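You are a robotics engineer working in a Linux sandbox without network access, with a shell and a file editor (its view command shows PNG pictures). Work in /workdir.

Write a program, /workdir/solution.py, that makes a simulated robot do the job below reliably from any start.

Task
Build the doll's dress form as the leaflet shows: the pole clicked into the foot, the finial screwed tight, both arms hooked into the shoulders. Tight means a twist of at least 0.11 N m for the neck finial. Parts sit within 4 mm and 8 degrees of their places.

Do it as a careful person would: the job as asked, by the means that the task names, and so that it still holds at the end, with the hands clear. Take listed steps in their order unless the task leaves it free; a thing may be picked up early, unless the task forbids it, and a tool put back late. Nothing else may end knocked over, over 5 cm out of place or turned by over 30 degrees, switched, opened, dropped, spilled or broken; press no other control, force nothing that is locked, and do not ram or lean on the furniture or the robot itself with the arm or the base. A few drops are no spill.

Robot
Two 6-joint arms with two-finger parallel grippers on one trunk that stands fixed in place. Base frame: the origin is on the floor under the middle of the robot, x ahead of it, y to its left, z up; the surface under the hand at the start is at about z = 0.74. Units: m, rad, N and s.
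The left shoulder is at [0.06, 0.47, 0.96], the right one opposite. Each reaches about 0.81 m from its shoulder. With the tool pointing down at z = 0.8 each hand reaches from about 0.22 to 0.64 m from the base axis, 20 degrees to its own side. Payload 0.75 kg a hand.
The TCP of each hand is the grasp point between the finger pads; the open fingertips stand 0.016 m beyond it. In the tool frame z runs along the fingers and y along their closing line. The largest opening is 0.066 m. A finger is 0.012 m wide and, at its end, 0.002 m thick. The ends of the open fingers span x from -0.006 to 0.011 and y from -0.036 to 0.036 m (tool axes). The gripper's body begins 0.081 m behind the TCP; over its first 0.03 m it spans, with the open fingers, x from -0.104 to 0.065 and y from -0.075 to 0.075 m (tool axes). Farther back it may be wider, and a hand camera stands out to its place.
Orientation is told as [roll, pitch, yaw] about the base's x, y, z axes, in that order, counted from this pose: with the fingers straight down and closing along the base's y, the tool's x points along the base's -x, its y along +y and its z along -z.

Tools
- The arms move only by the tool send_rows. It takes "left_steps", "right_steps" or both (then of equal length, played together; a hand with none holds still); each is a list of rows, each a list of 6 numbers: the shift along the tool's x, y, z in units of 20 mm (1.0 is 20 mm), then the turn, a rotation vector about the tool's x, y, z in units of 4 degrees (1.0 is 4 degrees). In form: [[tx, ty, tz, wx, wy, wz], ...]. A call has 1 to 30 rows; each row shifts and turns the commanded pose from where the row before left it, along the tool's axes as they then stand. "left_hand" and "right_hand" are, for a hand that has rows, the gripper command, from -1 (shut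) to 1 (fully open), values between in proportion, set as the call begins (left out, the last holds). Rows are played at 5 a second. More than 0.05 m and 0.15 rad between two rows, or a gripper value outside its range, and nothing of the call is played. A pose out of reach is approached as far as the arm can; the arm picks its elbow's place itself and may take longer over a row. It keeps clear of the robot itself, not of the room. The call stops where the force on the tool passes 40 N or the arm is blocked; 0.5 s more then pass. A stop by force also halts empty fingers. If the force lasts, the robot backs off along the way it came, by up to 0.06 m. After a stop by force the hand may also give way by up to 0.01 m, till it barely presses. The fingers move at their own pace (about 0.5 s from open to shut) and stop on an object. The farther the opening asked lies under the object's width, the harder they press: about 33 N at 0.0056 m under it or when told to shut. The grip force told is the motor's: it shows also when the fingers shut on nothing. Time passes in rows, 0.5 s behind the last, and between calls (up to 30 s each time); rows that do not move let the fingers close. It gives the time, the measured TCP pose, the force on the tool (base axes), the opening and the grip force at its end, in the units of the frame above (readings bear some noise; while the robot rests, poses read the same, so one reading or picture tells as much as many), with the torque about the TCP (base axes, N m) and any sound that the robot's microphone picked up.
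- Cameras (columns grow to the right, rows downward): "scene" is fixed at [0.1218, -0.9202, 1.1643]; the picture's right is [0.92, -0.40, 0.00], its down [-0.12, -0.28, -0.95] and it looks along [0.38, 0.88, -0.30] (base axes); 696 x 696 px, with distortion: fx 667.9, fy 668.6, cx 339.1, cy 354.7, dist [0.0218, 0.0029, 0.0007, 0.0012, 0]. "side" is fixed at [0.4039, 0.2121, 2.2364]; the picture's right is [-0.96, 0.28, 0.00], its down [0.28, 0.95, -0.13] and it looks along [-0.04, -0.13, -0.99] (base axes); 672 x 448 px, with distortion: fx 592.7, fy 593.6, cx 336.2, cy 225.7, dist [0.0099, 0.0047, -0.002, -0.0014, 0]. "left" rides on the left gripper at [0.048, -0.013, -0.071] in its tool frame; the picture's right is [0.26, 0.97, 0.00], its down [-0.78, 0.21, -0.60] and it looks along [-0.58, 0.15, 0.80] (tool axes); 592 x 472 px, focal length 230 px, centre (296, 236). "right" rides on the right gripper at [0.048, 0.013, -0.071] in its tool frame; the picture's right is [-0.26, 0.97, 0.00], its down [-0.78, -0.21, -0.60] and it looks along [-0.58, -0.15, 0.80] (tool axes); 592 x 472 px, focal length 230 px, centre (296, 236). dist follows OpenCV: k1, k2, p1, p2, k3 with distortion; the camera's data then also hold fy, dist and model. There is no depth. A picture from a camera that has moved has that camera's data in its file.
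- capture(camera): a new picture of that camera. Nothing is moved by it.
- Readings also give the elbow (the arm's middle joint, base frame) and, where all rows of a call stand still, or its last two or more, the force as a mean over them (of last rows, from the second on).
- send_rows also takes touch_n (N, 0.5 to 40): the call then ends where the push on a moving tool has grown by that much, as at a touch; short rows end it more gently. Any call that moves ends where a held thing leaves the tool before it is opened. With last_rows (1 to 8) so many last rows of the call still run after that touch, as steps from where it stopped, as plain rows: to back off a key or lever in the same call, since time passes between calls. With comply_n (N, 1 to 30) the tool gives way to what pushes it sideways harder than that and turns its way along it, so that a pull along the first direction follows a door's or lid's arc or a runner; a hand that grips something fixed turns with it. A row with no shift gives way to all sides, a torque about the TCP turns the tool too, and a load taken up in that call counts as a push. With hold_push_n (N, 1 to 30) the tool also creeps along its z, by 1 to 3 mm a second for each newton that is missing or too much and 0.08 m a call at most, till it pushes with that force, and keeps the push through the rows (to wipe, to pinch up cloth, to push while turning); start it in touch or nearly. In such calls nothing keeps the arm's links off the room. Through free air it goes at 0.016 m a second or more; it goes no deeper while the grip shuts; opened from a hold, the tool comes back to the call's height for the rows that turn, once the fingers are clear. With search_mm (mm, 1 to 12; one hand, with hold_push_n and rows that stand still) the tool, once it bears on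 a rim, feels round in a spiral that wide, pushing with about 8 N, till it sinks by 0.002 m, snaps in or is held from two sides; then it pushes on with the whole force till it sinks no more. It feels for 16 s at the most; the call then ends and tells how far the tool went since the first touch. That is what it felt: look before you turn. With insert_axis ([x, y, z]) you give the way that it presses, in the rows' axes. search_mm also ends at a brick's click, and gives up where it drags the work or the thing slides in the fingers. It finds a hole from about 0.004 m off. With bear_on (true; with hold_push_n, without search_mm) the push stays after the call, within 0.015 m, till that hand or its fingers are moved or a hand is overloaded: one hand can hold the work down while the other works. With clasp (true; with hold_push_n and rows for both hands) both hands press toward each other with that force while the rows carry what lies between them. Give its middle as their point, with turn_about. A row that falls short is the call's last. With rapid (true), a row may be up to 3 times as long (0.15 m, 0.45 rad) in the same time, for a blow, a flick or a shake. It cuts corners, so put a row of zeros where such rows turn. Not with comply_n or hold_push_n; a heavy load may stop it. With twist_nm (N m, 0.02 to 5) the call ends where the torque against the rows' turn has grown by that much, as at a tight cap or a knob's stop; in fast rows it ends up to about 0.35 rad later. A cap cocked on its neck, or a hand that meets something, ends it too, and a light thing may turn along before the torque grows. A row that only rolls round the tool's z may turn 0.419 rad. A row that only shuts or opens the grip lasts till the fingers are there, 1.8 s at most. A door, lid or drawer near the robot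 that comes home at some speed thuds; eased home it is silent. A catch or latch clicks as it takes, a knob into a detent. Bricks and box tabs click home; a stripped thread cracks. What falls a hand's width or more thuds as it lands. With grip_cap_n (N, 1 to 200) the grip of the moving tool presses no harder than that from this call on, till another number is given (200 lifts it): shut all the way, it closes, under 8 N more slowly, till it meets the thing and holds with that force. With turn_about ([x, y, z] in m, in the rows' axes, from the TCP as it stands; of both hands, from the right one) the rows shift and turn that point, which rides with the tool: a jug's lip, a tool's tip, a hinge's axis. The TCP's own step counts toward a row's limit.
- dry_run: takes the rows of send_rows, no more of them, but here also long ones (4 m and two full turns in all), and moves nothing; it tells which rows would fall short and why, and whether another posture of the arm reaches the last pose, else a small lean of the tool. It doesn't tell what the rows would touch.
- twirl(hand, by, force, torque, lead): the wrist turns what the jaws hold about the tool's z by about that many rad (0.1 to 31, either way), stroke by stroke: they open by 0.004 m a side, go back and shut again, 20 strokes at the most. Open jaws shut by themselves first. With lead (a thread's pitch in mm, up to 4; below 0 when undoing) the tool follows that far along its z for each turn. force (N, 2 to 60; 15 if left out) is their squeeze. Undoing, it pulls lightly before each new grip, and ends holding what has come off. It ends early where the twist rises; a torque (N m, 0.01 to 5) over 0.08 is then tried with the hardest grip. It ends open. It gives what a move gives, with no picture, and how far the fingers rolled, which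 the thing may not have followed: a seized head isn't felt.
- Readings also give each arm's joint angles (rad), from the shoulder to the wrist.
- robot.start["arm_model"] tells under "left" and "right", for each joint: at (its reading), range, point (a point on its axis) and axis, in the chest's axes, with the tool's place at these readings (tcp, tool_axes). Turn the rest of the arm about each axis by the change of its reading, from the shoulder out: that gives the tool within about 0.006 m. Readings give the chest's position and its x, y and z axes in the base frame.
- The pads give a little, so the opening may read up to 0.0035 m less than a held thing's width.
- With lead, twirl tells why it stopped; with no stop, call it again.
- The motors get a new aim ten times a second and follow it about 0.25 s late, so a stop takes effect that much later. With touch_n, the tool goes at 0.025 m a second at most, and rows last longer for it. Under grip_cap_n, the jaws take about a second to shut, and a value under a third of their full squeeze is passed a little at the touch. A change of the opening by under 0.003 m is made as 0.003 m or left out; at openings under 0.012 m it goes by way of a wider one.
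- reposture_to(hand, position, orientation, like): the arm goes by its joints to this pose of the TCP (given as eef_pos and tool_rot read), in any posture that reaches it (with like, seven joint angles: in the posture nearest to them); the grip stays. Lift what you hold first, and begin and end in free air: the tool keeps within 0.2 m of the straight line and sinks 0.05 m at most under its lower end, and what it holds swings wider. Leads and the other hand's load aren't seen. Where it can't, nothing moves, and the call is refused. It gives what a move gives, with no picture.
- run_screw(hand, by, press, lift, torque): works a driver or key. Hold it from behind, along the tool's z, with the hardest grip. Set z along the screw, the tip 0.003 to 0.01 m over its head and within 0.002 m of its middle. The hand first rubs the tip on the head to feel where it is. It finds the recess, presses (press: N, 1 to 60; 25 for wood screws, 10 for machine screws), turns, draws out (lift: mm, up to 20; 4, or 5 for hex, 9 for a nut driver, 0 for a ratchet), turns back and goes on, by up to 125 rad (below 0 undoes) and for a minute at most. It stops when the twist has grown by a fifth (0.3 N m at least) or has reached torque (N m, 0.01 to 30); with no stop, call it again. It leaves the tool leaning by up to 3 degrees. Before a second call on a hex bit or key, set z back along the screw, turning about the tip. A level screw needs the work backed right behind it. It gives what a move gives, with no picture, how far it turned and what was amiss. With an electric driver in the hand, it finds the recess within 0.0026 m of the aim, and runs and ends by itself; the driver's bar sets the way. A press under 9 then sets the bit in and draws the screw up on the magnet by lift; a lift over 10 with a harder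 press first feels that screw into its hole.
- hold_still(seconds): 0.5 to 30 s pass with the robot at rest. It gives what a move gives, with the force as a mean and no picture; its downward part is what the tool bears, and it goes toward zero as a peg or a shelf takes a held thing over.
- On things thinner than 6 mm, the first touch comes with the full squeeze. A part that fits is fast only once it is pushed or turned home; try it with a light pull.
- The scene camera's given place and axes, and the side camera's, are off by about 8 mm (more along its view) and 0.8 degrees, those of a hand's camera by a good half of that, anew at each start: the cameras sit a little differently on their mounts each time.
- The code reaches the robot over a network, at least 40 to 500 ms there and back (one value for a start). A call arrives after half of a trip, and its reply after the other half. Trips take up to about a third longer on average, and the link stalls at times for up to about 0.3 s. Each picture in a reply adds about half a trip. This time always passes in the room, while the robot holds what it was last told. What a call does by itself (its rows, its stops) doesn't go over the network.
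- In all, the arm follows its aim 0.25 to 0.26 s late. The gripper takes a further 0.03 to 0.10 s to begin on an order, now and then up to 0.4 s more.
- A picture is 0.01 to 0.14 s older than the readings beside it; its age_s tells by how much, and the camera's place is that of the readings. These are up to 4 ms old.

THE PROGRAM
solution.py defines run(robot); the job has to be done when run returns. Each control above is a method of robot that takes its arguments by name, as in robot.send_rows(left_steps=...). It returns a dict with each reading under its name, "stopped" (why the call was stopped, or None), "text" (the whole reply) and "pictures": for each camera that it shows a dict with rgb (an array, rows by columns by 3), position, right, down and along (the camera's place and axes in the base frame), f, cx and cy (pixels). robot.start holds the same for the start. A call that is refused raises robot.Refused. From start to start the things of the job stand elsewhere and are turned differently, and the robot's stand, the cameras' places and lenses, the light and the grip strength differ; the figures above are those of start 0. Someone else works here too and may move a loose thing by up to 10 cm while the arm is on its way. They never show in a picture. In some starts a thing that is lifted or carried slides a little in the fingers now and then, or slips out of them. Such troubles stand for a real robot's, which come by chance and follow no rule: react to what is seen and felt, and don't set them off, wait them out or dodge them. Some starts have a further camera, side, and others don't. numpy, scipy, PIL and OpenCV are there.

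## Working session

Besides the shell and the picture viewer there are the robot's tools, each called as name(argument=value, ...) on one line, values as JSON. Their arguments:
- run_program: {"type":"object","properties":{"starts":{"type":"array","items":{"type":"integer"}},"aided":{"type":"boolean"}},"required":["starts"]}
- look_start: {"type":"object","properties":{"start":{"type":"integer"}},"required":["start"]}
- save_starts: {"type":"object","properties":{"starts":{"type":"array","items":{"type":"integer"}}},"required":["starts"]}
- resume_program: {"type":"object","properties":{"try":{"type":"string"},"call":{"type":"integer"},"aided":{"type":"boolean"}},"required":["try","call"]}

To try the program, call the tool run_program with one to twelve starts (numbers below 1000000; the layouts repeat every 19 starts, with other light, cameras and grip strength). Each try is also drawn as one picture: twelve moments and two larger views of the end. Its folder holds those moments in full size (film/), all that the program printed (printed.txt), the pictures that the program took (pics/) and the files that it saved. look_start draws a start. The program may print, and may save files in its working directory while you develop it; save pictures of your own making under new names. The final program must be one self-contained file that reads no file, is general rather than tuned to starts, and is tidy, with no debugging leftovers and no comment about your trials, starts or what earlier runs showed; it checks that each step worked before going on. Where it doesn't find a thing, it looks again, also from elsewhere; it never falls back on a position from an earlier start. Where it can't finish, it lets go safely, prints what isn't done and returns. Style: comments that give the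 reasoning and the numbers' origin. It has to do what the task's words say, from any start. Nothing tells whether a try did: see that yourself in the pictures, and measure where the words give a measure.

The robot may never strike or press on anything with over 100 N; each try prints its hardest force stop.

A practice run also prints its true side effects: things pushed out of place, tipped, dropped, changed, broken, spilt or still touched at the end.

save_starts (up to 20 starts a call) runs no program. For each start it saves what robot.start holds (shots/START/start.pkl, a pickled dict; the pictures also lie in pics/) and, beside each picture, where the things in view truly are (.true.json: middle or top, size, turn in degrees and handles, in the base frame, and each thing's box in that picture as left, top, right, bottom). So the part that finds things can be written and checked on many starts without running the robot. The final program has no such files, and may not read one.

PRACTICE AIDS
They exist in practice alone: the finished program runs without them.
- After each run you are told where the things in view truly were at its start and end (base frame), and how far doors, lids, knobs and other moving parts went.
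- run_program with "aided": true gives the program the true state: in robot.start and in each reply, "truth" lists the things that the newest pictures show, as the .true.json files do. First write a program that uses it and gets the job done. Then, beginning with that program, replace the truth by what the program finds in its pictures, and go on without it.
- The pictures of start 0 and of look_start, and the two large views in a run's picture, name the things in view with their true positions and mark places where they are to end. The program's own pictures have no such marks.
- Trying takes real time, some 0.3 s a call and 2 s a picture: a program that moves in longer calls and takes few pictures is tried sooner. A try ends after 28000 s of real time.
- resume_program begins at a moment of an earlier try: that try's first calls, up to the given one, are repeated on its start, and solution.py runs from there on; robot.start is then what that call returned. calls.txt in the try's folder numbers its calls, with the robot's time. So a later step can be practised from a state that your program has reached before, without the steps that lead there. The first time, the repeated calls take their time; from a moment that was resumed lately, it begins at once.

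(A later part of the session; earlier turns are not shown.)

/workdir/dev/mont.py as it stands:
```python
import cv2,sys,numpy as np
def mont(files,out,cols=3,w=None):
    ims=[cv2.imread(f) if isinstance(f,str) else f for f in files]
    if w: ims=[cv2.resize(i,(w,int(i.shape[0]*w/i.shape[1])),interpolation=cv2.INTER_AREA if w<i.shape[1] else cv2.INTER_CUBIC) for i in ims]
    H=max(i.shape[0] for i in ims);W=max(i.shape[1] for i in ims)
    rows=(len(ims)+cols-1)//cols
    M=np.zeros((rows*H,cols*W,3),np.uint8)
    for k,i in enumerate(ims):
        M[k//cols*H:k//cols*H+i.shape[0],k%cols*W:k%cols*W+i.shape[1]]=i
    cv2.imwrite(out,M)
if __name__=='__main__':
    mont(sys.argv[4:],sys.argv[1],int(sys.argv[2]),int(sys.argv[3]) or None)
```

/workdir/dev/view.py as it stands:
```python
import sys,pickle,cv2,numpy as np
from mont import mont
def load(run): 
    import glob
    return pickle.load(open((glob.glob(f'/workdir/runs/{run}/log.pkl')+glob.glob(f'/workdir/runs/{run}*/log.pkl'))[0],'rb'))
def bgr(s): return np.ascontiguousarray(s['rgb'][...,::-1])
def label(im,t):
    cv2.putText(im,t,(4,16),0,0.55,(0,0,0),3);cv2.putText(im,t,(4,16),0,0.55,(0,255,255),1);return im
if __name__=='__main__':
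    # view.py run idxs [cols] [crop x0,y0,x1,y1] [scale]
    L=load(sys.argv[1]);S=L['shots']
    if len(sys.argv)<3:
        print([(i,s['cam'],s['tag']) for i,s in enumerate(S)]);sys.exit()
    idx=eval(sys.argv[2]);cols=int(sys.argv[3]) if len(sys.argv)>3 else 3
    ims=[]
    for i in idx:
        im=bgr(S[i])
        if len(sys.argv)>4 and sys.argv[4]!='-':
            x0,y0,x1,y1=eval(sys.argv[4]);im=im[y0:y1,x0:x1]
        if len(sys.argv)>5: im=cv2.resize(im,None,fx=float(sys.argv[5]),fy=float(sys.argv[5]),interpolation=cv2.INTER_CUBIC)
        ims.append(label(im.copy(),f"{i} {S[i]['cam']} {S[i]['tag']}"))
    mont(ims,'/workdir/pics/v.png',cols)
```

```bash
cd /workdir/dev; cat src/f_vision* src/f_wchart*; cat fv.py
```

```text
# ---------------------------------------------------------------------------
# Seeing things

# Each material's shades as log(R/G), log(G/B) and log(G), less the mat's, which takes out the light and
# the camera's cast. They are cluster means of measured pixels, from shadow to sheen.
COLOURS = {"mat": [(0, 0, 0)],
           "tray": [(.6, .32, -.3), (.56, .21, .04), (.52, .15, .26), (.45, .11, .4), (.28, .1, .3)],
           "pink": [(.92, .07, -.87), (.79, -.09, -.29), (.72, -.12, 0), (.58, -.14, .2)],
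           "brown": [(.82, .44, -.95), (.76, .29, -.68), (.69, .12, -.43), (.58, -.02, -.2)],
           "iron": [(.36, -.17, -.55)],
           "white": [(.38, -.13, .3), (.28, -.21, .6)],
           "other": [(.6, .9, 0), (.35, -.05, -1.6)]}
SHADES = np.concatenate(list(COLOURS.values())).astype(np.float32)
COLOUR_OF_SHADE = np.repeat(np.eye(len(COLOURS), dtype=np.float32), [len(c) for c in COLOURS.values()], 0)


def log_colour(rgb):
    r, g, b = np.moveaxis(np.log(rgb + 4), -1, 0)
    return np.stack([r - g, g - b, g], -1)


def sample(image, uv):
    """The image at these pixel positions. OpenCV wants them as a table with rows of limited length."""
    count = uv[..., 0].size
    table = np.resize(uv.astype(np.float32), (count // 512 + 1, 512, 2))
    values = cv2.remap(image, table, None, cv2.INTER_LINEAR, borderMode=cv2.BORDER_REPLICATE)
    return values.reshape(-1, *image.shape[2:])[:count].reshape(uv.shape[:-1] + image.shape[2:])


class View:
    """A hand camera's picture with its true pose, and where both hands were."""

    def __init__(self, picture, camera, owner, arms):
        self.camera, self.f, self.centre = camera, picture["f"], np.array([picture["cx"], picture["cy"]])
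        self.rgb = cv2.GaussianBlur(picture["rgb"].astype(np.float32), (0, 0), 0.7)
        mat = mat_mask(picture["rgb"]) > 0
        if mat.mean() > 0.1 or owner.mat_colour is None:
            owner.mat_colour = np.median(log_colour(self.rgb[mat][::20]), 0) if mat.any() else np.zeros(3)
        self.mat_colour = owner.mat_colour
        self.tools = {arm: arm.tool for arm in arms}
        self.tools[owner] = camera @ inv(owner.mount)
        self.solids = np.concatenate([carried(self.tools[arm], hand_shape(round(arm.gap / MM)).solids[
            :6 if arm is owner else None]) for arm in arms])
        fingers = np.zeros(mat.shape, np.uint8)
        for T in finger_poses(owner.gap):
            uv = self.project(apply(self.tools[owner] @ T, FINGER))
            for i in range(len(uv) - 1):
                cv2.fillConvexPoly(fingers, cv2.convexHull(uv[i:i + 2].reshape(-1, 2).astype(np.int32)), 1)
        fingers[[0, -1]] = fingers[:, [0, -1]] = 1
        self.margin = cv2.distanceTransform(1 - fingers, cv2.DIST_L2, 3)     # pixels to a finger or the border

    def project(self, points):
        c = apply(inv(self.camera), points)
        return self.centre + self.f * c[..., :2] / np.maximum(c[..., 2:], 2 * MM)

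    def votes(self, points):
        """For each point, how likely (0 to 1) its pixel is of each of the COLOURS; all 0 where it doesn't show."""
        away = (log_colour(self.rgb[::2, ::2]) - self.mat_colour)[:, :, None] - SHADES
        odds = (1 + ((away / (0.045, 0.065, 0.35)) ** 2).sum(-1) / 4) ** -3 @ COLOUR_OF_SHADE
        odds *= (self.margin[::2, ::2, None] > 3) / (odds.sum(-1, keepdims=True) + 2e-3)
        u, v = np.clip(np.rint(self.project(points) / 2), 0, np.array(odds.shape[1::-1]) - 1).astype(int).T
        return odds.astype(np.float32)[v, u]

    def contrast(self, uv, normal, reach):
        """Edge strength across each point's edge, at half-pixel steps from -reach to reach."""
        across = np.arange(-reach - 0.5, reach + 0.6, 0.5)[:, None] * normal[:, None]
        strips = [sample(self.rgb, (uv + k * normal @ [[0, 1], [-1, 0]])[:, None] + across) for k in (-1.5, 0, 1.5)]
        mean = sum(strips) / 3
        step = np.linalg.norm(mean[:, 2:] - mean[:, :-2], axis=-1)
        slant = np.linalg.norm(strips[2] - strips[0], axis=-1)[:, 1:-1] / 3
        return step, np.maximum(step - slant, 0) / (0.02 * mean[:, 1:-1].mean(-1) + 2)


def edge_points(shape, T, view, solids, pivot):
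    """The shape's visible edge points in a view, their normals, and how each moves along its normal with T."""
    eye = apply(inv(T), view.camera[:3, 3])
    points, along = shape.outline(eye, 3 / view.f)
    uv = view.project(apply(T, points))
    margin = sample(view.margin, uv)
    keep = (uv > 3).all(1) & (uv < np.array(view.rgb.shape[1::-1]) - 4).all(1) & ((margin > 3) | (margin == 0))
    keep[keep] = ~hidden(np.r_[view.solids, solids], view.camera[:3, 3], apply(T, points[keep]))
    points, along, uv = points[keep], along[keep], uv[keep]
    R = (inv(view.camera) @ T)[:3, :3]
    plane = np.cross(points - eye, along)                # through the eye and the edge
    plane /= np.linalg.norm((plane @ R.T)[:, :2], axis=1, keepdims=True) + 1e-12
    gain = view.f / ((points - eye) @ R[2])
    return uv, (plane @ R.T)[:, :2], np.c_[plane, np.cross(points - pivot, plane)] * gain[:, None]


def nudged(T, step, pivot):
    return T @ moved(pose(pivot), step[:3], step[3:]) @ pose(-pivot)


NO_SOLIDS = np.zeros((0, 18, 4))


def fit(shape, T, views, spread, pivot=np.zeros(3), held_by=None, solids=NO_SOLIDS):
    """The pose near T that lays the shape's edges on the pictures', and the share of them that is borne out.

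    `spread` is how far T may be off: shifts along and turns about the shape's own axes at `pivot`.
    With `held_by`, T is in that hand's tool frame. `solids` may stand in the way.
    """
    spread, start, total = np.array(spread, float), T, np.zeros(6)
    random = np.random.default_rng(0)
    for stage in ("wide", "wide", 2, 1.5, 1.5):
        found = [(view, *edge_points(shape, view.tools[held_by] @ T if held_by else T, view, solids, pivot))
                 for view in views]
        found = [f for f in found if len(f[1])]
        if sum(len(f[1]) for f in found) < 15:
            return start, 0.0
        J = np.concatenate([f[3] for f in found]) * spread           # pixels per standard deviation
        rows, z = np.arange(len(J)), total / spread
        width = 1 if T is start else 0.3
        reach = stage if stage != "wide" else int(np.clip(3 * width * np.linalg.norm(J, axis=1).mean(), 3, 40))
        step, strength = map(np.concatenate, zip(*(view.contrast(uv, n, reach) for view, uv, n, _ in found)))
        strength = (strength ** 2 / (strength ** 2 + 4)).astype(np.float32)
        if stage == "wide":
            # Try many poses at once and close in on the best, so that no single wrong edge can catch the fit.
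            crest = strength * (step >= cv2.dilate(step, np.ones((1, 5))))
            crest = cv2.distanceTransform((crest < 0.3).astype(np.uint8).reshape(1, -1), cv2.DIST_L1, 3).reshape(step.shape) / 2
            mean, cov = np.zeros(6), np.eye(6) * (1.3 * width) ** 2
            for soft in np.geomspace(max(reach / 8, 1), 0.8, 5):
                tries = mean + np.r_[np.zeros((1, 6)), random.standard_normal((500, 6))] @ np.linalg.cholesky(cov).T
                at = np.clip(np.rint(2 * (tries @ J.T + reach)), 0, 4 * reach).astype(int)
                score = (1 / (1 + (crest / soft) ** 2))[rows, at].mean(1) - 0.004 * ((z + tries) ** 2).sum(1)
                best = tries[np.argsort(-score)[:25]]
                mean, cov = (best[0] + best.mean(0)) / 2, 1.3 * np.cov(best.T) + 1e-6 * np.eye(6)
            change = best[0]
        else:
            at = np.arange(-reach, reach + 0.1, 0.5)
            peak = (step[:, 1:-1] >= step[:, 2:]) & (step[:, 1:-1] > step[:, :-2])
            k = (peak * step[:, 1:-1] * np.exp(-(at[1:-1] / reach) ** 2)).argmax(1) + 1
            a, b, c = step[rows, k - 1], step[rows, k], step[rows, k + 1]
            miss = at[k] + 0.25 * (a - c) / np.minimum(a - 2 * b + c, -1e-6) * peak[rows, k - 1]
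            sure, change = strength[rows, k] * peak[rows, k - 1], np.zeros(6)
            for _ in range(4):
                w = sure / (1 + ((miss - J @ change) / 0.7) ** 2)
                change = np.linalg.solve((J.T * w) @ J + 2 * np.eye(6), (J.T * w) @ miss - 2 * z)
        total += change * spread
        T = nudged(start, total, pivot)
    return T, float(np.mean((sure > 0.25) & (np.abs(miss - J @ change) < 1)))


def squared(part, T, views):
    """T turned about the part's axis till the square hole in its top lies as the pictures show it."""
    angle = np.arange(48) * np.pi / 24
    # A circle of 6.2 mm runs outside the hole's sides and inside its dark corners.
    ring = apply(T, np.c_[6.2 * MM * np.cos(angle), 6.2 * MM * np.sin(angle), 0 * angle + part.height])
    wave = 0
    for view in views:
        uv, sight = view.project(ring), view.camera[:3, 3] - ring[0]
        if sample(view.margin, uv).min() > 2:
            weight = max(0, sight @ T[:3, 2]) ** 2 / norm(sight) ** 4
            wave += weight * np.log(sample(view.rgb, uv).sum(1) + 12) @ np.exp(4j * angle)
    return T @ pose(R=rot(np.angle(wave) / 4 * Z))


# ---------------------------------------------------------------------------
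# Finding things

TRAY, RIM = TABLE + 0.005, TABLE + 0.012       # the trays' floors and rims
STILL = 1e-6                                   # the spread of what a fit is to leave alone
CELL, CELLS = 0.004, (170, 365, 13)            # the space over the bench is charted in cubes
SPACE = (0.1, -0.64, TABLE + 0.008) + CELL * np.moveaxis(np.indices(CELLS), 0, -1)


def tally(views, points):
    votes = sum(view.votes(points.reshape(-1, 3)) for view in views)
    return dict(zip(COLOURS, votes.T.reshape(-1, *points.shape[:-1])))


def patches(mask, least):
    """The mask's patches that are at least so many cells wide (an odd number), filled out to convex outlines."""
    mask = cv2.morphologyEx(mask.astype(np.uint8), cv2.MORPH_OPEN, np.ones((least, least)))
    outlines = cv2.findContours(mask, cv2.RETR_EXTERNAL, cv2.CHAIN_APPROX_SIMPLE)[0]
    return cv2.fillPoly(0 * mask, [cv2.convexHull(outline) for outline in outlines], 1) > 0


def shrunk(mask, cells):
    return cv2.erode(mask.astype(np.uint8), np.ones((2 * cells + 1,) * 2)) > 0


class Furnishing:
    """What stays put: the `area` where parts may lie, the `floor` there, `points` to keep off and the `wall`."""

    def __init__(self, views):
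        ground = SPACE[:, :, 0]
        votes = tally(views, ground)
        total = sum(votes.values()) + 0.3
        mat = patches(votes["mat"] > 0.6 * total, 5)
        if mat.mean() < 0.1:
            raise Stuck("the cutting mat is not to be seen")
        mat = cv2.fillConvexPoly(mat.astype(np.uint8), cv2.convexHull(cv2.findNonZero(mat.astype(np.uint8))), 1) > 0
        paper = patches(mat & (votes["white"] > 0.35 * total), 5)
        trays = patches(mat & ~paper & (votes["mat"] < 0.5 * total), 41)
        self.area = shrunk(mat, 3) & shrunk(~paper, 4)
        self.floor = np.where(trays, TRAY, TABLE)
        points = [ground[trays & ~shrunk(trays, 1)] * (1, 1, 0) + RIM * Z]
        for y in np.nonzero(paper.any(0))[0][::3]:       # the leaflet is 0.265 m high and leans back by 20 degrees
            points.append(ground[paper[:, y].argmax(), y] + np.outer(np.arange(0, 0.27, 0.012), Z + 0.36 * X))
        # A wall rises behind the border at the mat's left end. Sewing things lie beyond its right end.
        right, self.wall = ground[mat][:, 1].min(), ground[mat][:, 1].max() + 0.01
        points += [ground[::4, 0] * (1, 0, 0) + (0, right - 0.02, TABLE + z) for z in (0.02, 0.05, 0.08)]
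        self.points = np.concatenate(points)

    def bears(self, point):
        return self.area[tuple(np.clip(np.rint((point[:2] - SPACE[0, 0, 0, :2]) / CELL).astype(int), 0, np.array(CELLS[:2]) - 1))]


def likely_poses(part, rest, filled, furnishing):
    """The few poses in which the part best fills the cells of its colour and leaves none around it."""
    cells = np.argwhere(furnishing.area & (filled[:, :, :5].max(2) > 0.25))
    low, high = part.shape.points.min(0), part.shape.points.max(0)
    probes = np.random.default_rng(0).uniform(low - 9 * MM, high + 9 * MM, (6000, 3))
    depth = distance(part.shape.solids, probes)
    inside, around = probes[depth < -1 * MM][:150], probes[(depth > 3 * MM) & (depth < 9 * MM)][:200]
    span = 360 if abs(rest[2, 2]) < 0.9 else 180 if part.period == 180 else 1
    strides, found = np.array([CELLS[1] * CELLS[2], CELLS[2], 1]), []
    for yaw in np.arange(0, span, min(15, 0.8 / norm(high - low))):      # steps that move its ends by 7 mm at most
        T, score = pose(R=rot(yaw * DEG * Z)) @ rest, 0
        for sign, probes in ((1, inside), (-1, around)):
            steps = np.rint((apply(T, probes) + (TRAY - SPACE[0, 0, 0, 2]) * Z) / CELL).astype(int)
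            steps = steps[(steps[:, 2] >= 0) & (steps[:, 2] < CELLS[2])]
            score = score + sign * filled.take((cells @ strides[:2])[:, None] + steps @ strides, mode="clip").mean(1)
        found += [(score[k], yaw, cells[k], T) for k in np.argsort(-score)[:150]]
    found.sort(key=lambda f: -f[0])
    best = []
    for score, yaw, cell, T in found:
        if len(best) == 7 or score < max(0.05, 0.4 * found[0][0]):
            break
        # Which way round a long thing lies is left to its edges to tell.
        if all(norm(cell - near) * CELL > 0.025 or span == 360 and abs(wrap(yaw - other, 360)) > 90
               for other, near, _ in best):
            best.append((yaw, cell, T))
    return [moved(T, np.r_[SPACE[x, y, 0, :2], furnishing.floor[x, y]]) for _, (x, y), T in best]


def fit_resting(part, T, views, shift, turn, solids, rough=False):
    """Fit a part that lies on the bench; a `rough` pose may be off in height and lean as well."""
    up, lying = np.abs(T[2, :3]) > 0.7, abs(T[2, 2]) < 0.9
    lean = np.array([2.5, 2.5, 5]) * DEG * (1 if rough else 0.4) if lying else STILL
    spread = np.r_[np.where(up, (3 if rough else 1) * MM, shift * np.r_[1, 1, 1 + rough]), np.where(up, turn, lean)]
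    T, support = fit(part.shape, T, views, spread, part.middle, solids=solids)
    if part.period == 90 and T[2, 2] > 0.9:
        T, support = fit(part.shape, squared(part, T, views), views, spread / 3, part.middle, solids=solids)
    return T, support


def find(parts, views, furnishing, solids):
    """Give each part the pose that the views bear out best, or None. `solids` are the things known already."""
    votes = tally(views, SPACE)
    # A cell is empty if a view sees mat or tray through it, and else of the colour that the views see there.
    doubt = 3 * (votes["mat"] + votes["tray"]) + 0.5
    free = np.repeat(furnishing.area[..., None], CELLS[2], 2)

    def take(taken):
        inside = np.zeros_like(free)
        inside[free] = np.concatenate([distance(taken, chunk) for chunk in np.array_split(SPACE[free], 100)]) < 3 * MM
        free[inside.any(2)] = False                      # and the cells above, which borrow the thing's colours

    free &= sum(votes[part.colour] for part in parts) > 0.1 * doubt
    if len(solids):
        take(solids)
    for part in sorted(parts, key=lambda part: -part.width):
        filled = free * votes[part.colour] / (votes[part.colour] + doubt)
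        fits = [fit_resting(part, T, views, 3 * MM, 5 * DEG, solids, rough=True)
                for rest in part.rests for T in likely_poses(part, rest, filled, furnishing)]
        part.pose, support = max(fits, key=lambda f: f[1], default=(None, 0))
        if support < 0.5:
            part.pose = None
        else:
            take(carried(part.pose, part.shape.solids))
            solids = np.r_[solids, carried(part.pose, part.shape.solids)]
# fv.py RUN [fit idxs] cols size : overlay logged fits
from view import *
np.set_printoptions(precision=1,suppress=True,linewidth=200)
L=load(sys.argv[1]);F=L['fits'];S=L['shots']
if len(sys.argv)<3:
    for i,f in enumerate(F): print(i,f['n'],f['tag'],f['shape'],'%.2f'%f['support'],f['step']*1e3,[(a,len(b)) for a,b in f['views']])
    sys.exit()
size=int(sys.argv[4]) if len(sys.argv)>4 else 400;ims=[]
for i in eval(sys.argv[2]):
    for k,a in F[i]['views']:
        if k<0: continue
        r=a if len(a) else np.array([[0,0],[592,472.]]);c=(r.min(0)+r.max(0))/2;z=size/max(np.ptp(r,axis=0).max()*1.25,60)
        im=cv2.warpAffine((255*(bgr(S[k])/255.)**.8).astype(np.uint8),np.c_[np.eye(2)*z,size/2-z*c].astype(float),(size,size),flags=cv2.INTER_CUBIC)
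        for p in (a-c)*z+size/2: cv2.circle(im,(int(p[0]*8),int(p[1]*8)),6,(255,255,0),-1,16,3)
        ims.append(label(im,'f%d s%d %s %s %.2f'%(i,k,S[k]['cam'][0],F[i]['shape'],F[i]['support'])))
mont(ims,'/workdir/pics/v.png',int(sys.argv[3]) if len(sys.argv)>3 else 4)
```

```bash
cd /workdir/runs; grep -v '^\[[0-9 ]*\] \(trim\|CK\|roll\|press\)' 035_start30/dbg.txt | cut -c1-230 | head -150
```

```text
[28 55] survey missing ['first arm', 'second arm'] 26
[28 55] == stand_pole pole
[28 55] plan right w 0.10 tilt 85 az -169 90 drop 0
[39 97] picked gap 9.1 from 30
[49 124] compare [-12.4   2.5  20.8] r[-0.1  0.7  0.4] sup [90. 92. 21. 37. 17. 65.] F [-1.  -2.1 -0.8]
[60 146] compare [-0.2 -2.9 32.7] r[-0.1  1.5 -0.4] sup [94. 90. 84. 22. 43. 73.] F [ 2.8  3.  -4.5]
[70 167] compare [ 4.1  4.2 21.5] r[ 0.2 -2.4 -0.1] sup [92. 94. 98. 13. 38. 73.] F [ 4.1  4.6 -4. ]
[79 186] compare [ 13.7 -11.3  27.1] r[ 0.3 -1.5 -0.5] sup [96. 98. 84. 83. 15. 67.] F [ 3.3  3.9 -4.4]
[90 205] done [0.429, 0.111, 0.879] y2 t0 | foot [0.43, 0.11, 0.754] y-90 t0 [438.4 111.3 738.6] r[ 0.   0.  89.7]
[90 205] == click_pole pole
[98 218] heard: snap
[106 238] done [0.333, 0.081, 0.878] y0 t0 | foot [0.333, 0.081, 0.754] y-89 t0 [334.9  75.4 739.8] r[ 0.   0.  89.5]
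[106 238] == thread sleeve
[106 238] plan right w 0.30 tilt 60 az 48 105 drop 0
[108 246] free_hands ('the sleeve has moved', 'build:1758 thread:1562 fetch:1450 pick:1331 refit:1163')
[117 272] seated sleeve False 0.12 [-0.3  0.5  0.3 -0.1 -1.   1.5]
[124 290] search sleeve [ 529.9 -325.2  739.7] r[-0.   0.  32.5] [0.529, -0.322, 0.765] y122 t0
[124 290] == thread sleeve
[124 290] plan right w 0.29 tilt 60 az 48 105 drop 0
[126 296] free_hands ('the sleeve has moved', 'build:1758 thread:1562 fetch:1450 pick:1331 refit:1163')
[133 315] seated sleeve False 0.11 [-0.1  0.6  0.4 -0.4  5.3 -0.4]
[140 333] search sleeve [ 531.5 -324.   746.2] r[ 0.  -0.  33.8] [0.529, -0.322, 0.765] y122 t0
[140 333] == thread sleeve
[140 333] plan right w 0.30 tilt 60 az 49 105 drop 0
[147 349] picked gap 27.4 from 48
[153 361] compare [ -6.3   3.3 244.9] r[ 0.1 -0.6 -0.2] sup [90. 88. 38. 67. 32. 50.] F [ 8.3  9.1 -0.1]
[159 378] leave [ 1.7 -1.3  3.8] r[-0.2 -0.5 -0.4] F [-2.2 -2.1  2.3]
[163 382] seated sleeve True 0.83 [0.5 0.5 0.1 1.9 0.9 1. ]
[163 382] done [0.332, 0.081, 0.797] y-180 t0 | foot [0.333, 0.081, 0.754] y-90 t0 [337.6  85.4 741.5] r[ 0.  -0.  89.5]
[163 382] == thread hip
[172 403] picked gap 55.9 from 66
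[172 403] put hip [480. 620. 740.] r[  0.    0.  -92.1]
[179 421] plan left w 0.16 tilt 55 az 88 -90 drop 0
[187 443] picked gap 56.2 from 66
[195 466] compare [  6.4  -2.8 191.3] r[ 0.1 -0.4  0.2] sup [99. 99. 95. 98. 38. 78.] F [-2.9  0.7 -1.4]
[199 478] leave [-0.6  0.6  0.7] r[0.1 0.1 0. ] F [-1.8 -2.   0.8]
[203 482] seated hip True 0.88 [-0.5 -0.9  0.5 -2.5 -1.9  4.1]
[203 482] done [0.332, 0.082, 0.845] y-90 t0 | foot [0.333, 0.081, 0.754] y-90 t0 [334.9  79.5 740.5] r[ 0.  -0.  89.5]
[203 482] == thread lower disc
[203 482] plan left w 0.07 tilt 35 az -107 -90 drop 36
[214 504] picked gap 44.5 from 53
[219 512] compare [  2.6   0.3 145.9] r[ 0.   0.1 -0.1] sup [96. 96. 96. 68. 84. 73.] F [-2.5  1.8 -5.4]
[223 523] leave [-0.3 -0.5 35.4] r[-0.1  0.1 -0.1] F [-1.2 -0.2 -0.1]
[227 526] seated lower disc True 0.92 [-0.8  0.6 -1.1 17.8 -0.5  6.8]
[227 526] done [0.332, 0.082, 0.872] y-90 t0 [0.396, 0.468, 0.749] y-2 t0 | foot [0.333, 0.081, 0.754] y-90 t0 [335.2  76.3 740.4] r[ 0.  -0.  89.5]
[227 526] == thread waist
[227 526] plan left w 0.31 tilt 50 az -90 -90 drop 0
[235 543] picked gap 44.1 from 65
[242 560] compare [ -3.4  -0.6 136.4] r[ 0.  -0.3 -0.2] sup [91. 90. 88. 72. 84. 74.] F [ 2.7 -0.2  1.2]
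[246 570] leave [-1.3  0.1  2.3] r[-0.2  0.2 -0.1] F [ 0.  -3.4  1.8]
[250 574] seated waist True 0.91 [-0.5 -1.1  0.1 -5.9  6.7 24.1]
[250 574] done [0.333, 0.082, 0.891] y-90 t0 | foot [0.333, 0.081, 0.754] y-90 t0 [335.   79.  740.9] r[ 0.  -0.  89.5]
[250 574] == thread upper disc
[250 574] pull upper disc [398.2 471.5 744.4] r[  0.    0.  179.2] [0.332, 0.082, 0.872] y-90 t0 [0.396, 0.468, 0.749] y-2 t0
[265 615] search upper disc [398.  462.5 744.2] r[ 0.   0.  -1.7] [0.332, 0.082, 0.872] y-90 t0 [0.396, 0.464, 0.749] y-2 t0
[265 615] plan left w 0.20 tilt 0 az 156 112 drop 12
[273 632] picked gap 44.5 from 53
[279 646] compare [ -0.3   0.6 110.2] r[ 0.  -0.5 -0.2] sup [80. 79. 79. 69. 75. 80.] F [  8.9 -14.8   5.3]
[285 659] leave [ 0.2 -0.2 13.4] r[ 0.  -0.1 -0.2] F [-0.4 -0.1 -0.1]
[289 663] seated upper disc True 0.77 [  0.1   0.2   1.7   2.1 -19.1  12.8]
[289 663] done [0.332, 0.082, 0.872] y-90 t0 [0.333, 0.081, 0.909] y-90 t0 | foot [0.333, 0.081, 0.754] y-90 t0 [334.7  78.2 741.2] r[ 0.  -0.  89.5]
[289 663] == thread chest
[289 663] plan left w 0.47 tilt 10 az -91 -90 drop 0
[299 683] picked gap 55.1 from 66
[304 691] compare [  0.8   1.7 100. ] r[-0.2  0.1 -0.3] sup [86. 86. 85. 96. 90. 88.] F [-3.6  4.6 -6.3]
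[308 701] leave [0.4 0.3 0. ] r[0.  0.2 0.1] F [-1.6  3.4 -0.6]
[312 705] seated chest True 0.68 [-0.4  0.4 -0.7 -5.  -6.   3.5]
[312 705] done [0.332, 0.082, 0.932] y-90 t0 | foot [0.333, 0.081, 0.754] y-90 t0 [335.2  77.5 741. ] r[ 0.  -0.  89.5]
[312 705] == thread shoulder
[312 705] plan left w 0.46 tilt 5 az -90 -90 drop 0
[322 726] picked gap 57.0 from 66
[327 736] compare [-1.   0.  63.2] r[ 0.1  0.2 -0. ] sup [90. 90. 90. 91. 90. 82.] F [  9.2 -13.1   4.9]
[336 754] leave [-0.4 -0.5  0.1] r[ 0.1  0.  -0.2] F [ 1.2 -2.8  0.9]
[340 758] seated shoulder True 0.66 [ 0.4  0.3  0.7  2.9 21.2 27.3]
[340 758] done [0.333, 0.081, 0.96] y-90 t0 | foot [0.333, 0.081, 0.754] y-90 t0 [334.9  78.  741.5] r[ 0.  -0.  89.5]
[340 758] == thread neck
[340 758] plan right w 0.24 tilt 35 az -7 30 drop 0
[348 779] picked gap 36.1 from 42
[355 795] compare [-1.9 -3.2 45.5] r[ 0.1 -0.1  0.2] sup [ 98.  98.  98. 100.  98.  57.] F [ -3.9 -13.5  -5.7]
[364 814] compare [-0.   0.  43.3] r[-0.1 -0.2  0.3] sup [99. 98. 98. 84. 89. 53.] F [ 0.2 -4.2 -0.6]
[368 822] leave [0.7 0.4 0.8] r[-0.2 -0.2  0. ] F [-2.7 -7.4 -1.8]
[372 826] seated neck True 0.64 [-1.3 -0.1  0.5 -0.4  7.6  1.3]
[372 826] done [0.333, 0.082, 0.982] y-177 t0 | foot [0.333, 0.081, 0.754] y-90 t0 [337.4  79.4 740.2] r[ 0.  -0.  89.5]
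[372 826] == cap finial
[372 826] plan right w 0.36 tilt 30 az 75 75 drop 0
[380 845] picked gap 30.4 from 52
[387 861] compare [ 0.3 -1.3 12.8] r[ 0.2 -0.2 -0.2] sup [69. 68. 21. 59. 45. 47.] F [ 5.8 11.3  6.2]
[401 888] compare [-1.7 -4.  15.6] r[-0.2 -0.6  0.1] sup [69. 69. 69. 69. 58. 68.] F [-1.9 -3.5 -1.9]
[406 898] leave [ 0.9  1.3 -0.2] r[ 0.6 -0.3 -0.1] F [4.3 7.  6.1]
[410 901] seated finial True 0.52 [ -0.7  -0.5   0.5 -10.    4.4   1.5]
[410 901] done [0.333, 0.081, 1.016] y-93 t0 | foot [0.333, 0.081, 0.754] y-90 t0 [339.2  83.6 740.1] r[ 0.   0.  89.5]
[410 901] == tighten finial
[500 1097] seated finial True 0.57 [  0.   -0.1   0.1 -21.7  -4.1   4.6]
[500 1097] done [0.333, 0.082, 1.009] y97 t0 | foot [0.333, 0.082, 0.754] y-90 t0 [334.7  79.5 741.4] r[ 0. -0. 88.]
[522 1144] survey missing [] 44
[522 1144] search first arm [ 308.7 -223.5  754. ] r[60.8 72.2 62.6] [0.365, -0.122, 0.753] y-90 t88 [0.365, -0.207, 0.753] y-90 t88
[522 1144] == hook first arm
[532 1178] turned [335.1  79.9 740.5] r[-0.   0.   1.8] [0.333, 0.083, 0.959] y-178 t0 [0.333, 0.083, 0.754] y-176 t0
[532 1178] plan right w 0.20 tilt 75 az -144 92 drop 0
[544 1204] picked gap 19.8 from 41
[550 1218] compare [-17.4   5.   25.3] r[ 0.  -2.  -1.6] sup [74. 74. 75. 36. 54. 65.] F [-8.2 -8.3 -0.2]
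[555 1227] compare [-1.7  2.8 22.8] r[ 0.1  0.3 -0.6] sup [72. 71. 73. 53. 59. 69.] F [ 6.7  6.3 -4.8]
[561 1235] compare [-1.4  7.5 15.8] r[-1.1 -0.2 11.9] sup [74. 75. 76. 47. 66. 64.] F [-3.9 -3.3  4.9]
[567 1246] compare [-2.3  4.3 23.9] r[0.3 0.  3.8] sup [79. 78. 81. 83. 82. 69.] F [ 6.1  4.5 -4.9]
[577 1260] compare [-1.   0.8 17.7] r[-0.5 -0.  -1.2] sup [85. 85. 85. 82. 83. 55.] F [-0.5 -6.2  3.2]
[583 1269] compare [-2.3  3.  23. ] r[ 0.1  0.7 -1.1] sup [84. 84. 84. 78. 82. 53.] F [ 0.2 -4.2 -0.3]
[593 1284] compare [ 2.4 -4.2 14. ] r[-0.5 -0.4  1.9] sup [84. 84. 85. 17. 48. 49.] F [-1.6 -6.1  4.6]
[599 1294] compare [ 0.3  6.5 24.2] r[-0.1  0.1 -4.7] sup [85. 85. 66. 78. 22. 76.] F [ 5.   5.2 -4.4]
[609 1308] compare [ 0.1  1.6 17.9] r[-0.6 -0.1 -3.3] sup [82. 77. 82. 84. 82. 61.] F [ 0.6 -5.5  3.5]
[615 1318] compare [ 0.9  3.  20.6] r[ 0.6 -0.1 -2.8] sup [84. 84. 85. 61. 58. 57.] F [-4.6 -7.2 -0.7]
[625 1333] compare [ 3.6  2.3 17.5] r[-1.  -0.1 -3.9] sup [77. 78. 42. 62. 30. 48.] F [-0.8 -3.4  4.2]
[631 1344] compare [-2.5  0.  19.3] r[ 0.3 -0.1  0.9] sup [84. 82. 76. 72. 67. 57.] F [-2.2 -3.3 -1.1]
[641 1358] compare [-2.2 -1.1 18.1] r[-0.7  0.7 -0.5] sup [88. 88. 87. 87. 86. 55.] F [4.3 0.3 2.1]
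[647 1369] compare [-1.2  1.7 18.8] r[ 0.3  0.1 -0.4] sup [87. 85. 81. 74. 75. 63.] F [ 6.6  6.9 -5. ]
[657 1384] compare [-1.4  4.2 16.4] r[-0.9 -0.   0.2] sup [74. 82. 62. 71. 43. 45.] F [-0.6 -3.6  2. ]
[658 1387] free_hands ('the first arm does not go in', 'build:1758 hook:1692 enter:1484')
[659 1388] put first arm [ 308.1 -212.7  753. ] r[59.9 73.1 62.1]
[674 1432] seated first arm False 0.17 [  0.5   0.2  -2.9  -2.4 -12.6   0.7]
[681 1449] search first arm [ 311.9 -221.1  754.8] r[58.8 70.3 65.5] [0.366, -0.12, 0.753] y-90 t88 [0.367, -0.204, 0.753] y-90 t88
[681 1449] == hook first arm
[681 1449] turned [338.3  89.7 739.4] r[-0.  0.  7.] [0.337, 0.091, 0.959] y-164 t0 [0.337, 0.092, 0.754] y-165 t0
[681 1449] plan right w 0.16 tilt 75 az -139 97 drop 0
[692 1474] picked gap 19.0 from 41
[698 1491] compare [-16.9   6.2  29.2] r[ 2.  -2.1 -1.2] sup [89. 89. 87. 79. 83. 49.] F [-5.6 -6.   0.1]
[703 1499] compare [-1.   3.6 25.5] r[-0.2  0.1 -4. ] sup [85. 86. 83. 73. 81. 66.] F [ 0.9  0.1 -1.3]
[711 1510] compare [0.5 0.3 7.7] r[-0.1  0.2 -2. ] sup [92. 92. 92. 77. 80. 65.] F [-3.7 -2.9  0.5]
[712 1514] leave [-0.8  0.9  0. ] r[ 0.3  4.6 -0. ] F [-9.2 -7.   0.9]
[716 1518] seated first arm True 0.55 [  0.9  -1.4  -0.5 -28.6  -5.8 -16.1]
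[716 1518] done [0.366, -0.12, 0.753] y-90 t88 [0.38, 0.103, 0.914] y16 t5 | foot [0.337, 0.092, 0.754] y-165 t0 [333.1  92.1 738. ] r[-0.  -0.  16.6]
[716 1518] == hook second arm
[729 1559] turned [340.7  89.3 739.9] r[   0.     0.  -178.4] [0.339, 0.092, 0.959] y2 t0 [0.339, 0.092, 0.754] y4 t0
[729 1559] plan right w 0.20 tilt 75 az -143 92 drop 0
[733 1568] Traceback (most recent call last):
  File "solution.py", line 1867, in g
    r=f(s,*a,**k)
  File "solution.py", line 1331, in pick
    self.refit(part, [self.look(arm)])               # someone may have moved it meanwhile
    ~~~~~~~~~~^^^^^^^^^^^^^^^^^^^^^^^^
  File "solution.py", line 1163, in refit
    raise Lost("the %s has moved" % part.name)
<run_path>.Lost: the second arm has moved

During handling of the above exception, another exception occurred:

Traceback (most recent call last):
  File "solution.py", line 1766, in build
    self.free_hands()
    ~~~~~~~~~~~~~~~^^
  File "solution.py", line 1866, in g
    if before: before(s,*a,**k)
```

```bash
cd /workdir/dev; python3 fv.py 035_start30 | awk '$2<150 || $2>720' | cut -c1-150 | tail -90; cat view.py
```

```text
0 30 pole pole 0.93 [ 0.4 -5.6  0.  12.  -2.1  5.4] [(0, 45)]
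1 43 pole pole 0.92 [ 0.5 -4.3 -3.1 -0.4  9.5  4.3] [(1, 51)]
2 43 pole pole 0.88 [ 1.  -4.4 -2.4 -1.2  5.6  3.8] [(1, 51)]
3 43 pole pole 0.33 [  -3.6   -7.8   17.4  -88.9 -181.9  -47.5] [(1, 81)]
4 46 pole pole 0.94 [ 0.2  0.   0.1 -1.1 -0.5  0.5] [(2, 51)]
5 46 pole pole 0.90 [ 0.3 -0.1  0.4  2.7 -2.1  0.4] [(2, 51)]
6 46 pole pole 0.92 [ 1.8 -0.1  0.8  2.2 -6.3 -0. ] [(2, 51)]
7 49 pole pole 0.21 [ 4.6  2.8 -1.8  0.   0.   0. ] [(3, 91), (4, 86)]
8 49 pole pole 0.37 [  1.7  -0.2   2.1  -2.4 -11.6  -1.3] [(2, 49), (3, 89), (4, 85)]
9 49 pole form 0.17 [-1.3 -0.6 -0.   0.   0.   0. ] [(2, 0), (3, 199), (4, 206)]
10 49 pole form 0.65 [-3.4 -9.9  1.9  0.   0.   0. ] [(2, 0), (3, 220), (4, 212)]
11 57 pole pole 0.94 [ -0.4   0.5   3.7   5.4 -27.8   5.6] [(5, 49)]
12 57 pole pole 0.90 [ -0.3   0.4   4.5   8.3 -31.2   5.3] [(5, 50)]
13 57 pole pole 0.84 [ -0.2   1.1   1.3   4.1 -18.3   7.7] [(5, 49)]
14 60 pole pole 0.22 [1.3 0.6 3.9 0.  0.  0. ] [(6, 86), (7, 85)]
15 60 pole pole 0.43 [-0.2  0.  -0.1  1.8  0.8  0.3] [(5, 49), (6, 84), (7, 85)]
16 60 pole form 0.73 [ 2.2  3.  -4.9  0.   0.   0. ] [(5, 0), (6, 211), (7, 231)]
17 67 pole pole 0.92 [ 0.5 -0.1 -2.7  0.8 26.9  0.2] [(8, 50)]
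18 67 pole pole 0.94 [ 0.7  0.  -3.2 -0.5 28.8  0.6] [(8, 51)]
19 67 pole pole 0.98 [ 1.3  0.1 -3.5 -0.7 29.2  0.8] [(8, 49)]
20 70 pole pole 0.13 [ 4.8  1.  -0.4  0.   0.   0. ] [(9, 86), (10, 85)]
21 70 pole pole 0.38 [ 1.1  0.  -1.  -0.6 15.5  1.2] [(8, 49), (9, 86), (10, 88)]
22 70 pole form 0.73 [-3.3 -0.6  3.7  0.   0.   0. ] [(8, 0), (9, 217), (10, 204)]
23 76 pole pole 0.86 [-0.1 -0.5  1.   4.5 -6.7 -2.9] [(11, 49)]
24 76 pole pole 0.96 [-0.4  0.4 -2.9 -0.3 10.4  0.5] [(11, 49)]
25 76 pole pole 0.98 [-0.5  0.6 -4.3  8.8 16.6  2.1] [(11, 49)]
26 79 pole pole 0.84 [-6.  -5.6  1.5  0.   0.   0. ] [(12, 81), (13, 81)]
27 79 pole pole 0.83 [ 0.3 -0.7 -1.7  2.4  6.9 -4. ] [(11, 50), (12, 83), (13, 86)]
28 79 pole form 0.15 [ 0.6 -0.9 -0.   0.   0.   0. ] [(11, 0), (12, 186), (13, 215)]
29 79 pole form 0.67 [10.8  6.5 -1.8  0.   0.   0. ] [(11, 0), (12, 207), (13, 222)]
30 106 pole form 0.68 [-2.8 -6.9  1.3  0.   0.   0. ] [(14, 231)]
31 108 sleeve sleeve 0.35 [ 2.3  1.4  0.7  0.   0.  -4.3] [(15, 99)]
32 108 sleeve sleeve 0.33 [ 0. -0. -0.  0.  0. -0.] [(15, 99)]
33 117 sleeve form 0.58 [-0.6  4.1  1.5  0.   0.   0. ] [(16, 145), (17, 150)]
34 117 sleeve sleeve 0.12 [-0.3  0.5  0.3 -0.1 -1.   1.5] [(16, 38), (17, 34)]
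35 126 sleeve sleeve 0.40 [ 3.2  1.8  0.6  0.  -0.  -8.7] [(21, 97)]
36 126 sleeve sleeve 0.35 [-0. -0. -0.  0.  0.  0.] [(21, 97)]
37 133 sleeve form 0.54 [-0.1 -0.3 -0.4  0.   0.   0. ] [(22, 147), (23, 149)]
38 133 sleeve sleeve 0.11 [-0.1  0.6  0.4 -0.4  5.3 -0.4] [(22, 37), (23, 33)]
39 142 sleeve sleeve 0.96 [  3.6   2.   -1.9  -0.    0.  -18.2] [(27, 94)]
40 142 sleeve sleeve 0.94 [ 0.2  0.2 -0.1  0.   0.  -0.4] [(27, 94)]
297 729 second arm form 0.72 [ 1.3 -0.3  0.5 -0.  -0.  57.6] [(155, 136)]
298 729 second arm form 0.73 [   1.3   -0.2    0.5    0.     0.  -149.4] [(155, 139)]
299 729 second arm form 0.72 [  1.3  -0.2   0.6  -0.   -0.  264.8] [(155, 135)]
300 732 second arm second arm 0.19 [  0.   -4.7   0.8  -3.2  -9.8 -61.1] [(156, 111)]
import sys,pickle,cv2,numpy as np
from mont import mont
def load(run): 
    import glob
    return pickle.load(open((glob.glob(f'/workdir/runs/{run}/log.pkl')+glob.glob(f'/workdir/runs/{run}*/log.pkl'))[0],'rb'))
def bgr(s): return np.ascontiguousarray(s['rgb'][...,::-1])
def label(im,t):
    cv2.putText(im,t,(4,16),0,0.55,(0,0,0),3);cv2.putText(im,t,(4,16),0,0.55,(0,255,255),1);return im
if __name__=='__main__':
    # view.py run idxs [cols] [crop x0,y0,x1,y1] [scale]
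    L=load(sys.argv[1]);S=L['shots']
    if len(sys.argv)<3:
        print([(i,s['cam'],s['tag']) for i,s in enumerate(S)]);sys.exit()
    idx=eval(sys.argv[2]);cols=int(sys.argv[3]) if len(sys.argv)>3 else 3
    ims=[]
    for i in idx:
        im=bgr(S[i])
        if len(sys.argv)>4 and sys.argv[4]!='-':
            x0,y0,x1,y1=eval(sys.argv[4]);im=im[y0:y1,x0:x1]
        if len(sys.argv)>5: im=cv2.resize(im,None,fx=float(sys.argv[5]),fy=float(sys.argv[5]),interpolation=cv2.INTER_CUBIC)
        ims.append(label(im.copy(),f"{i} {S[i]['cam']} {S[i]['tag']}"))
    mont(ims,'/workdir/pics/v.png',cols)
```

```bash
cd /workdir/dev; python3 fv.py 035_start30 "[31,35,39,300,7,9,14]" 4 380
```

```text
(no output)
```

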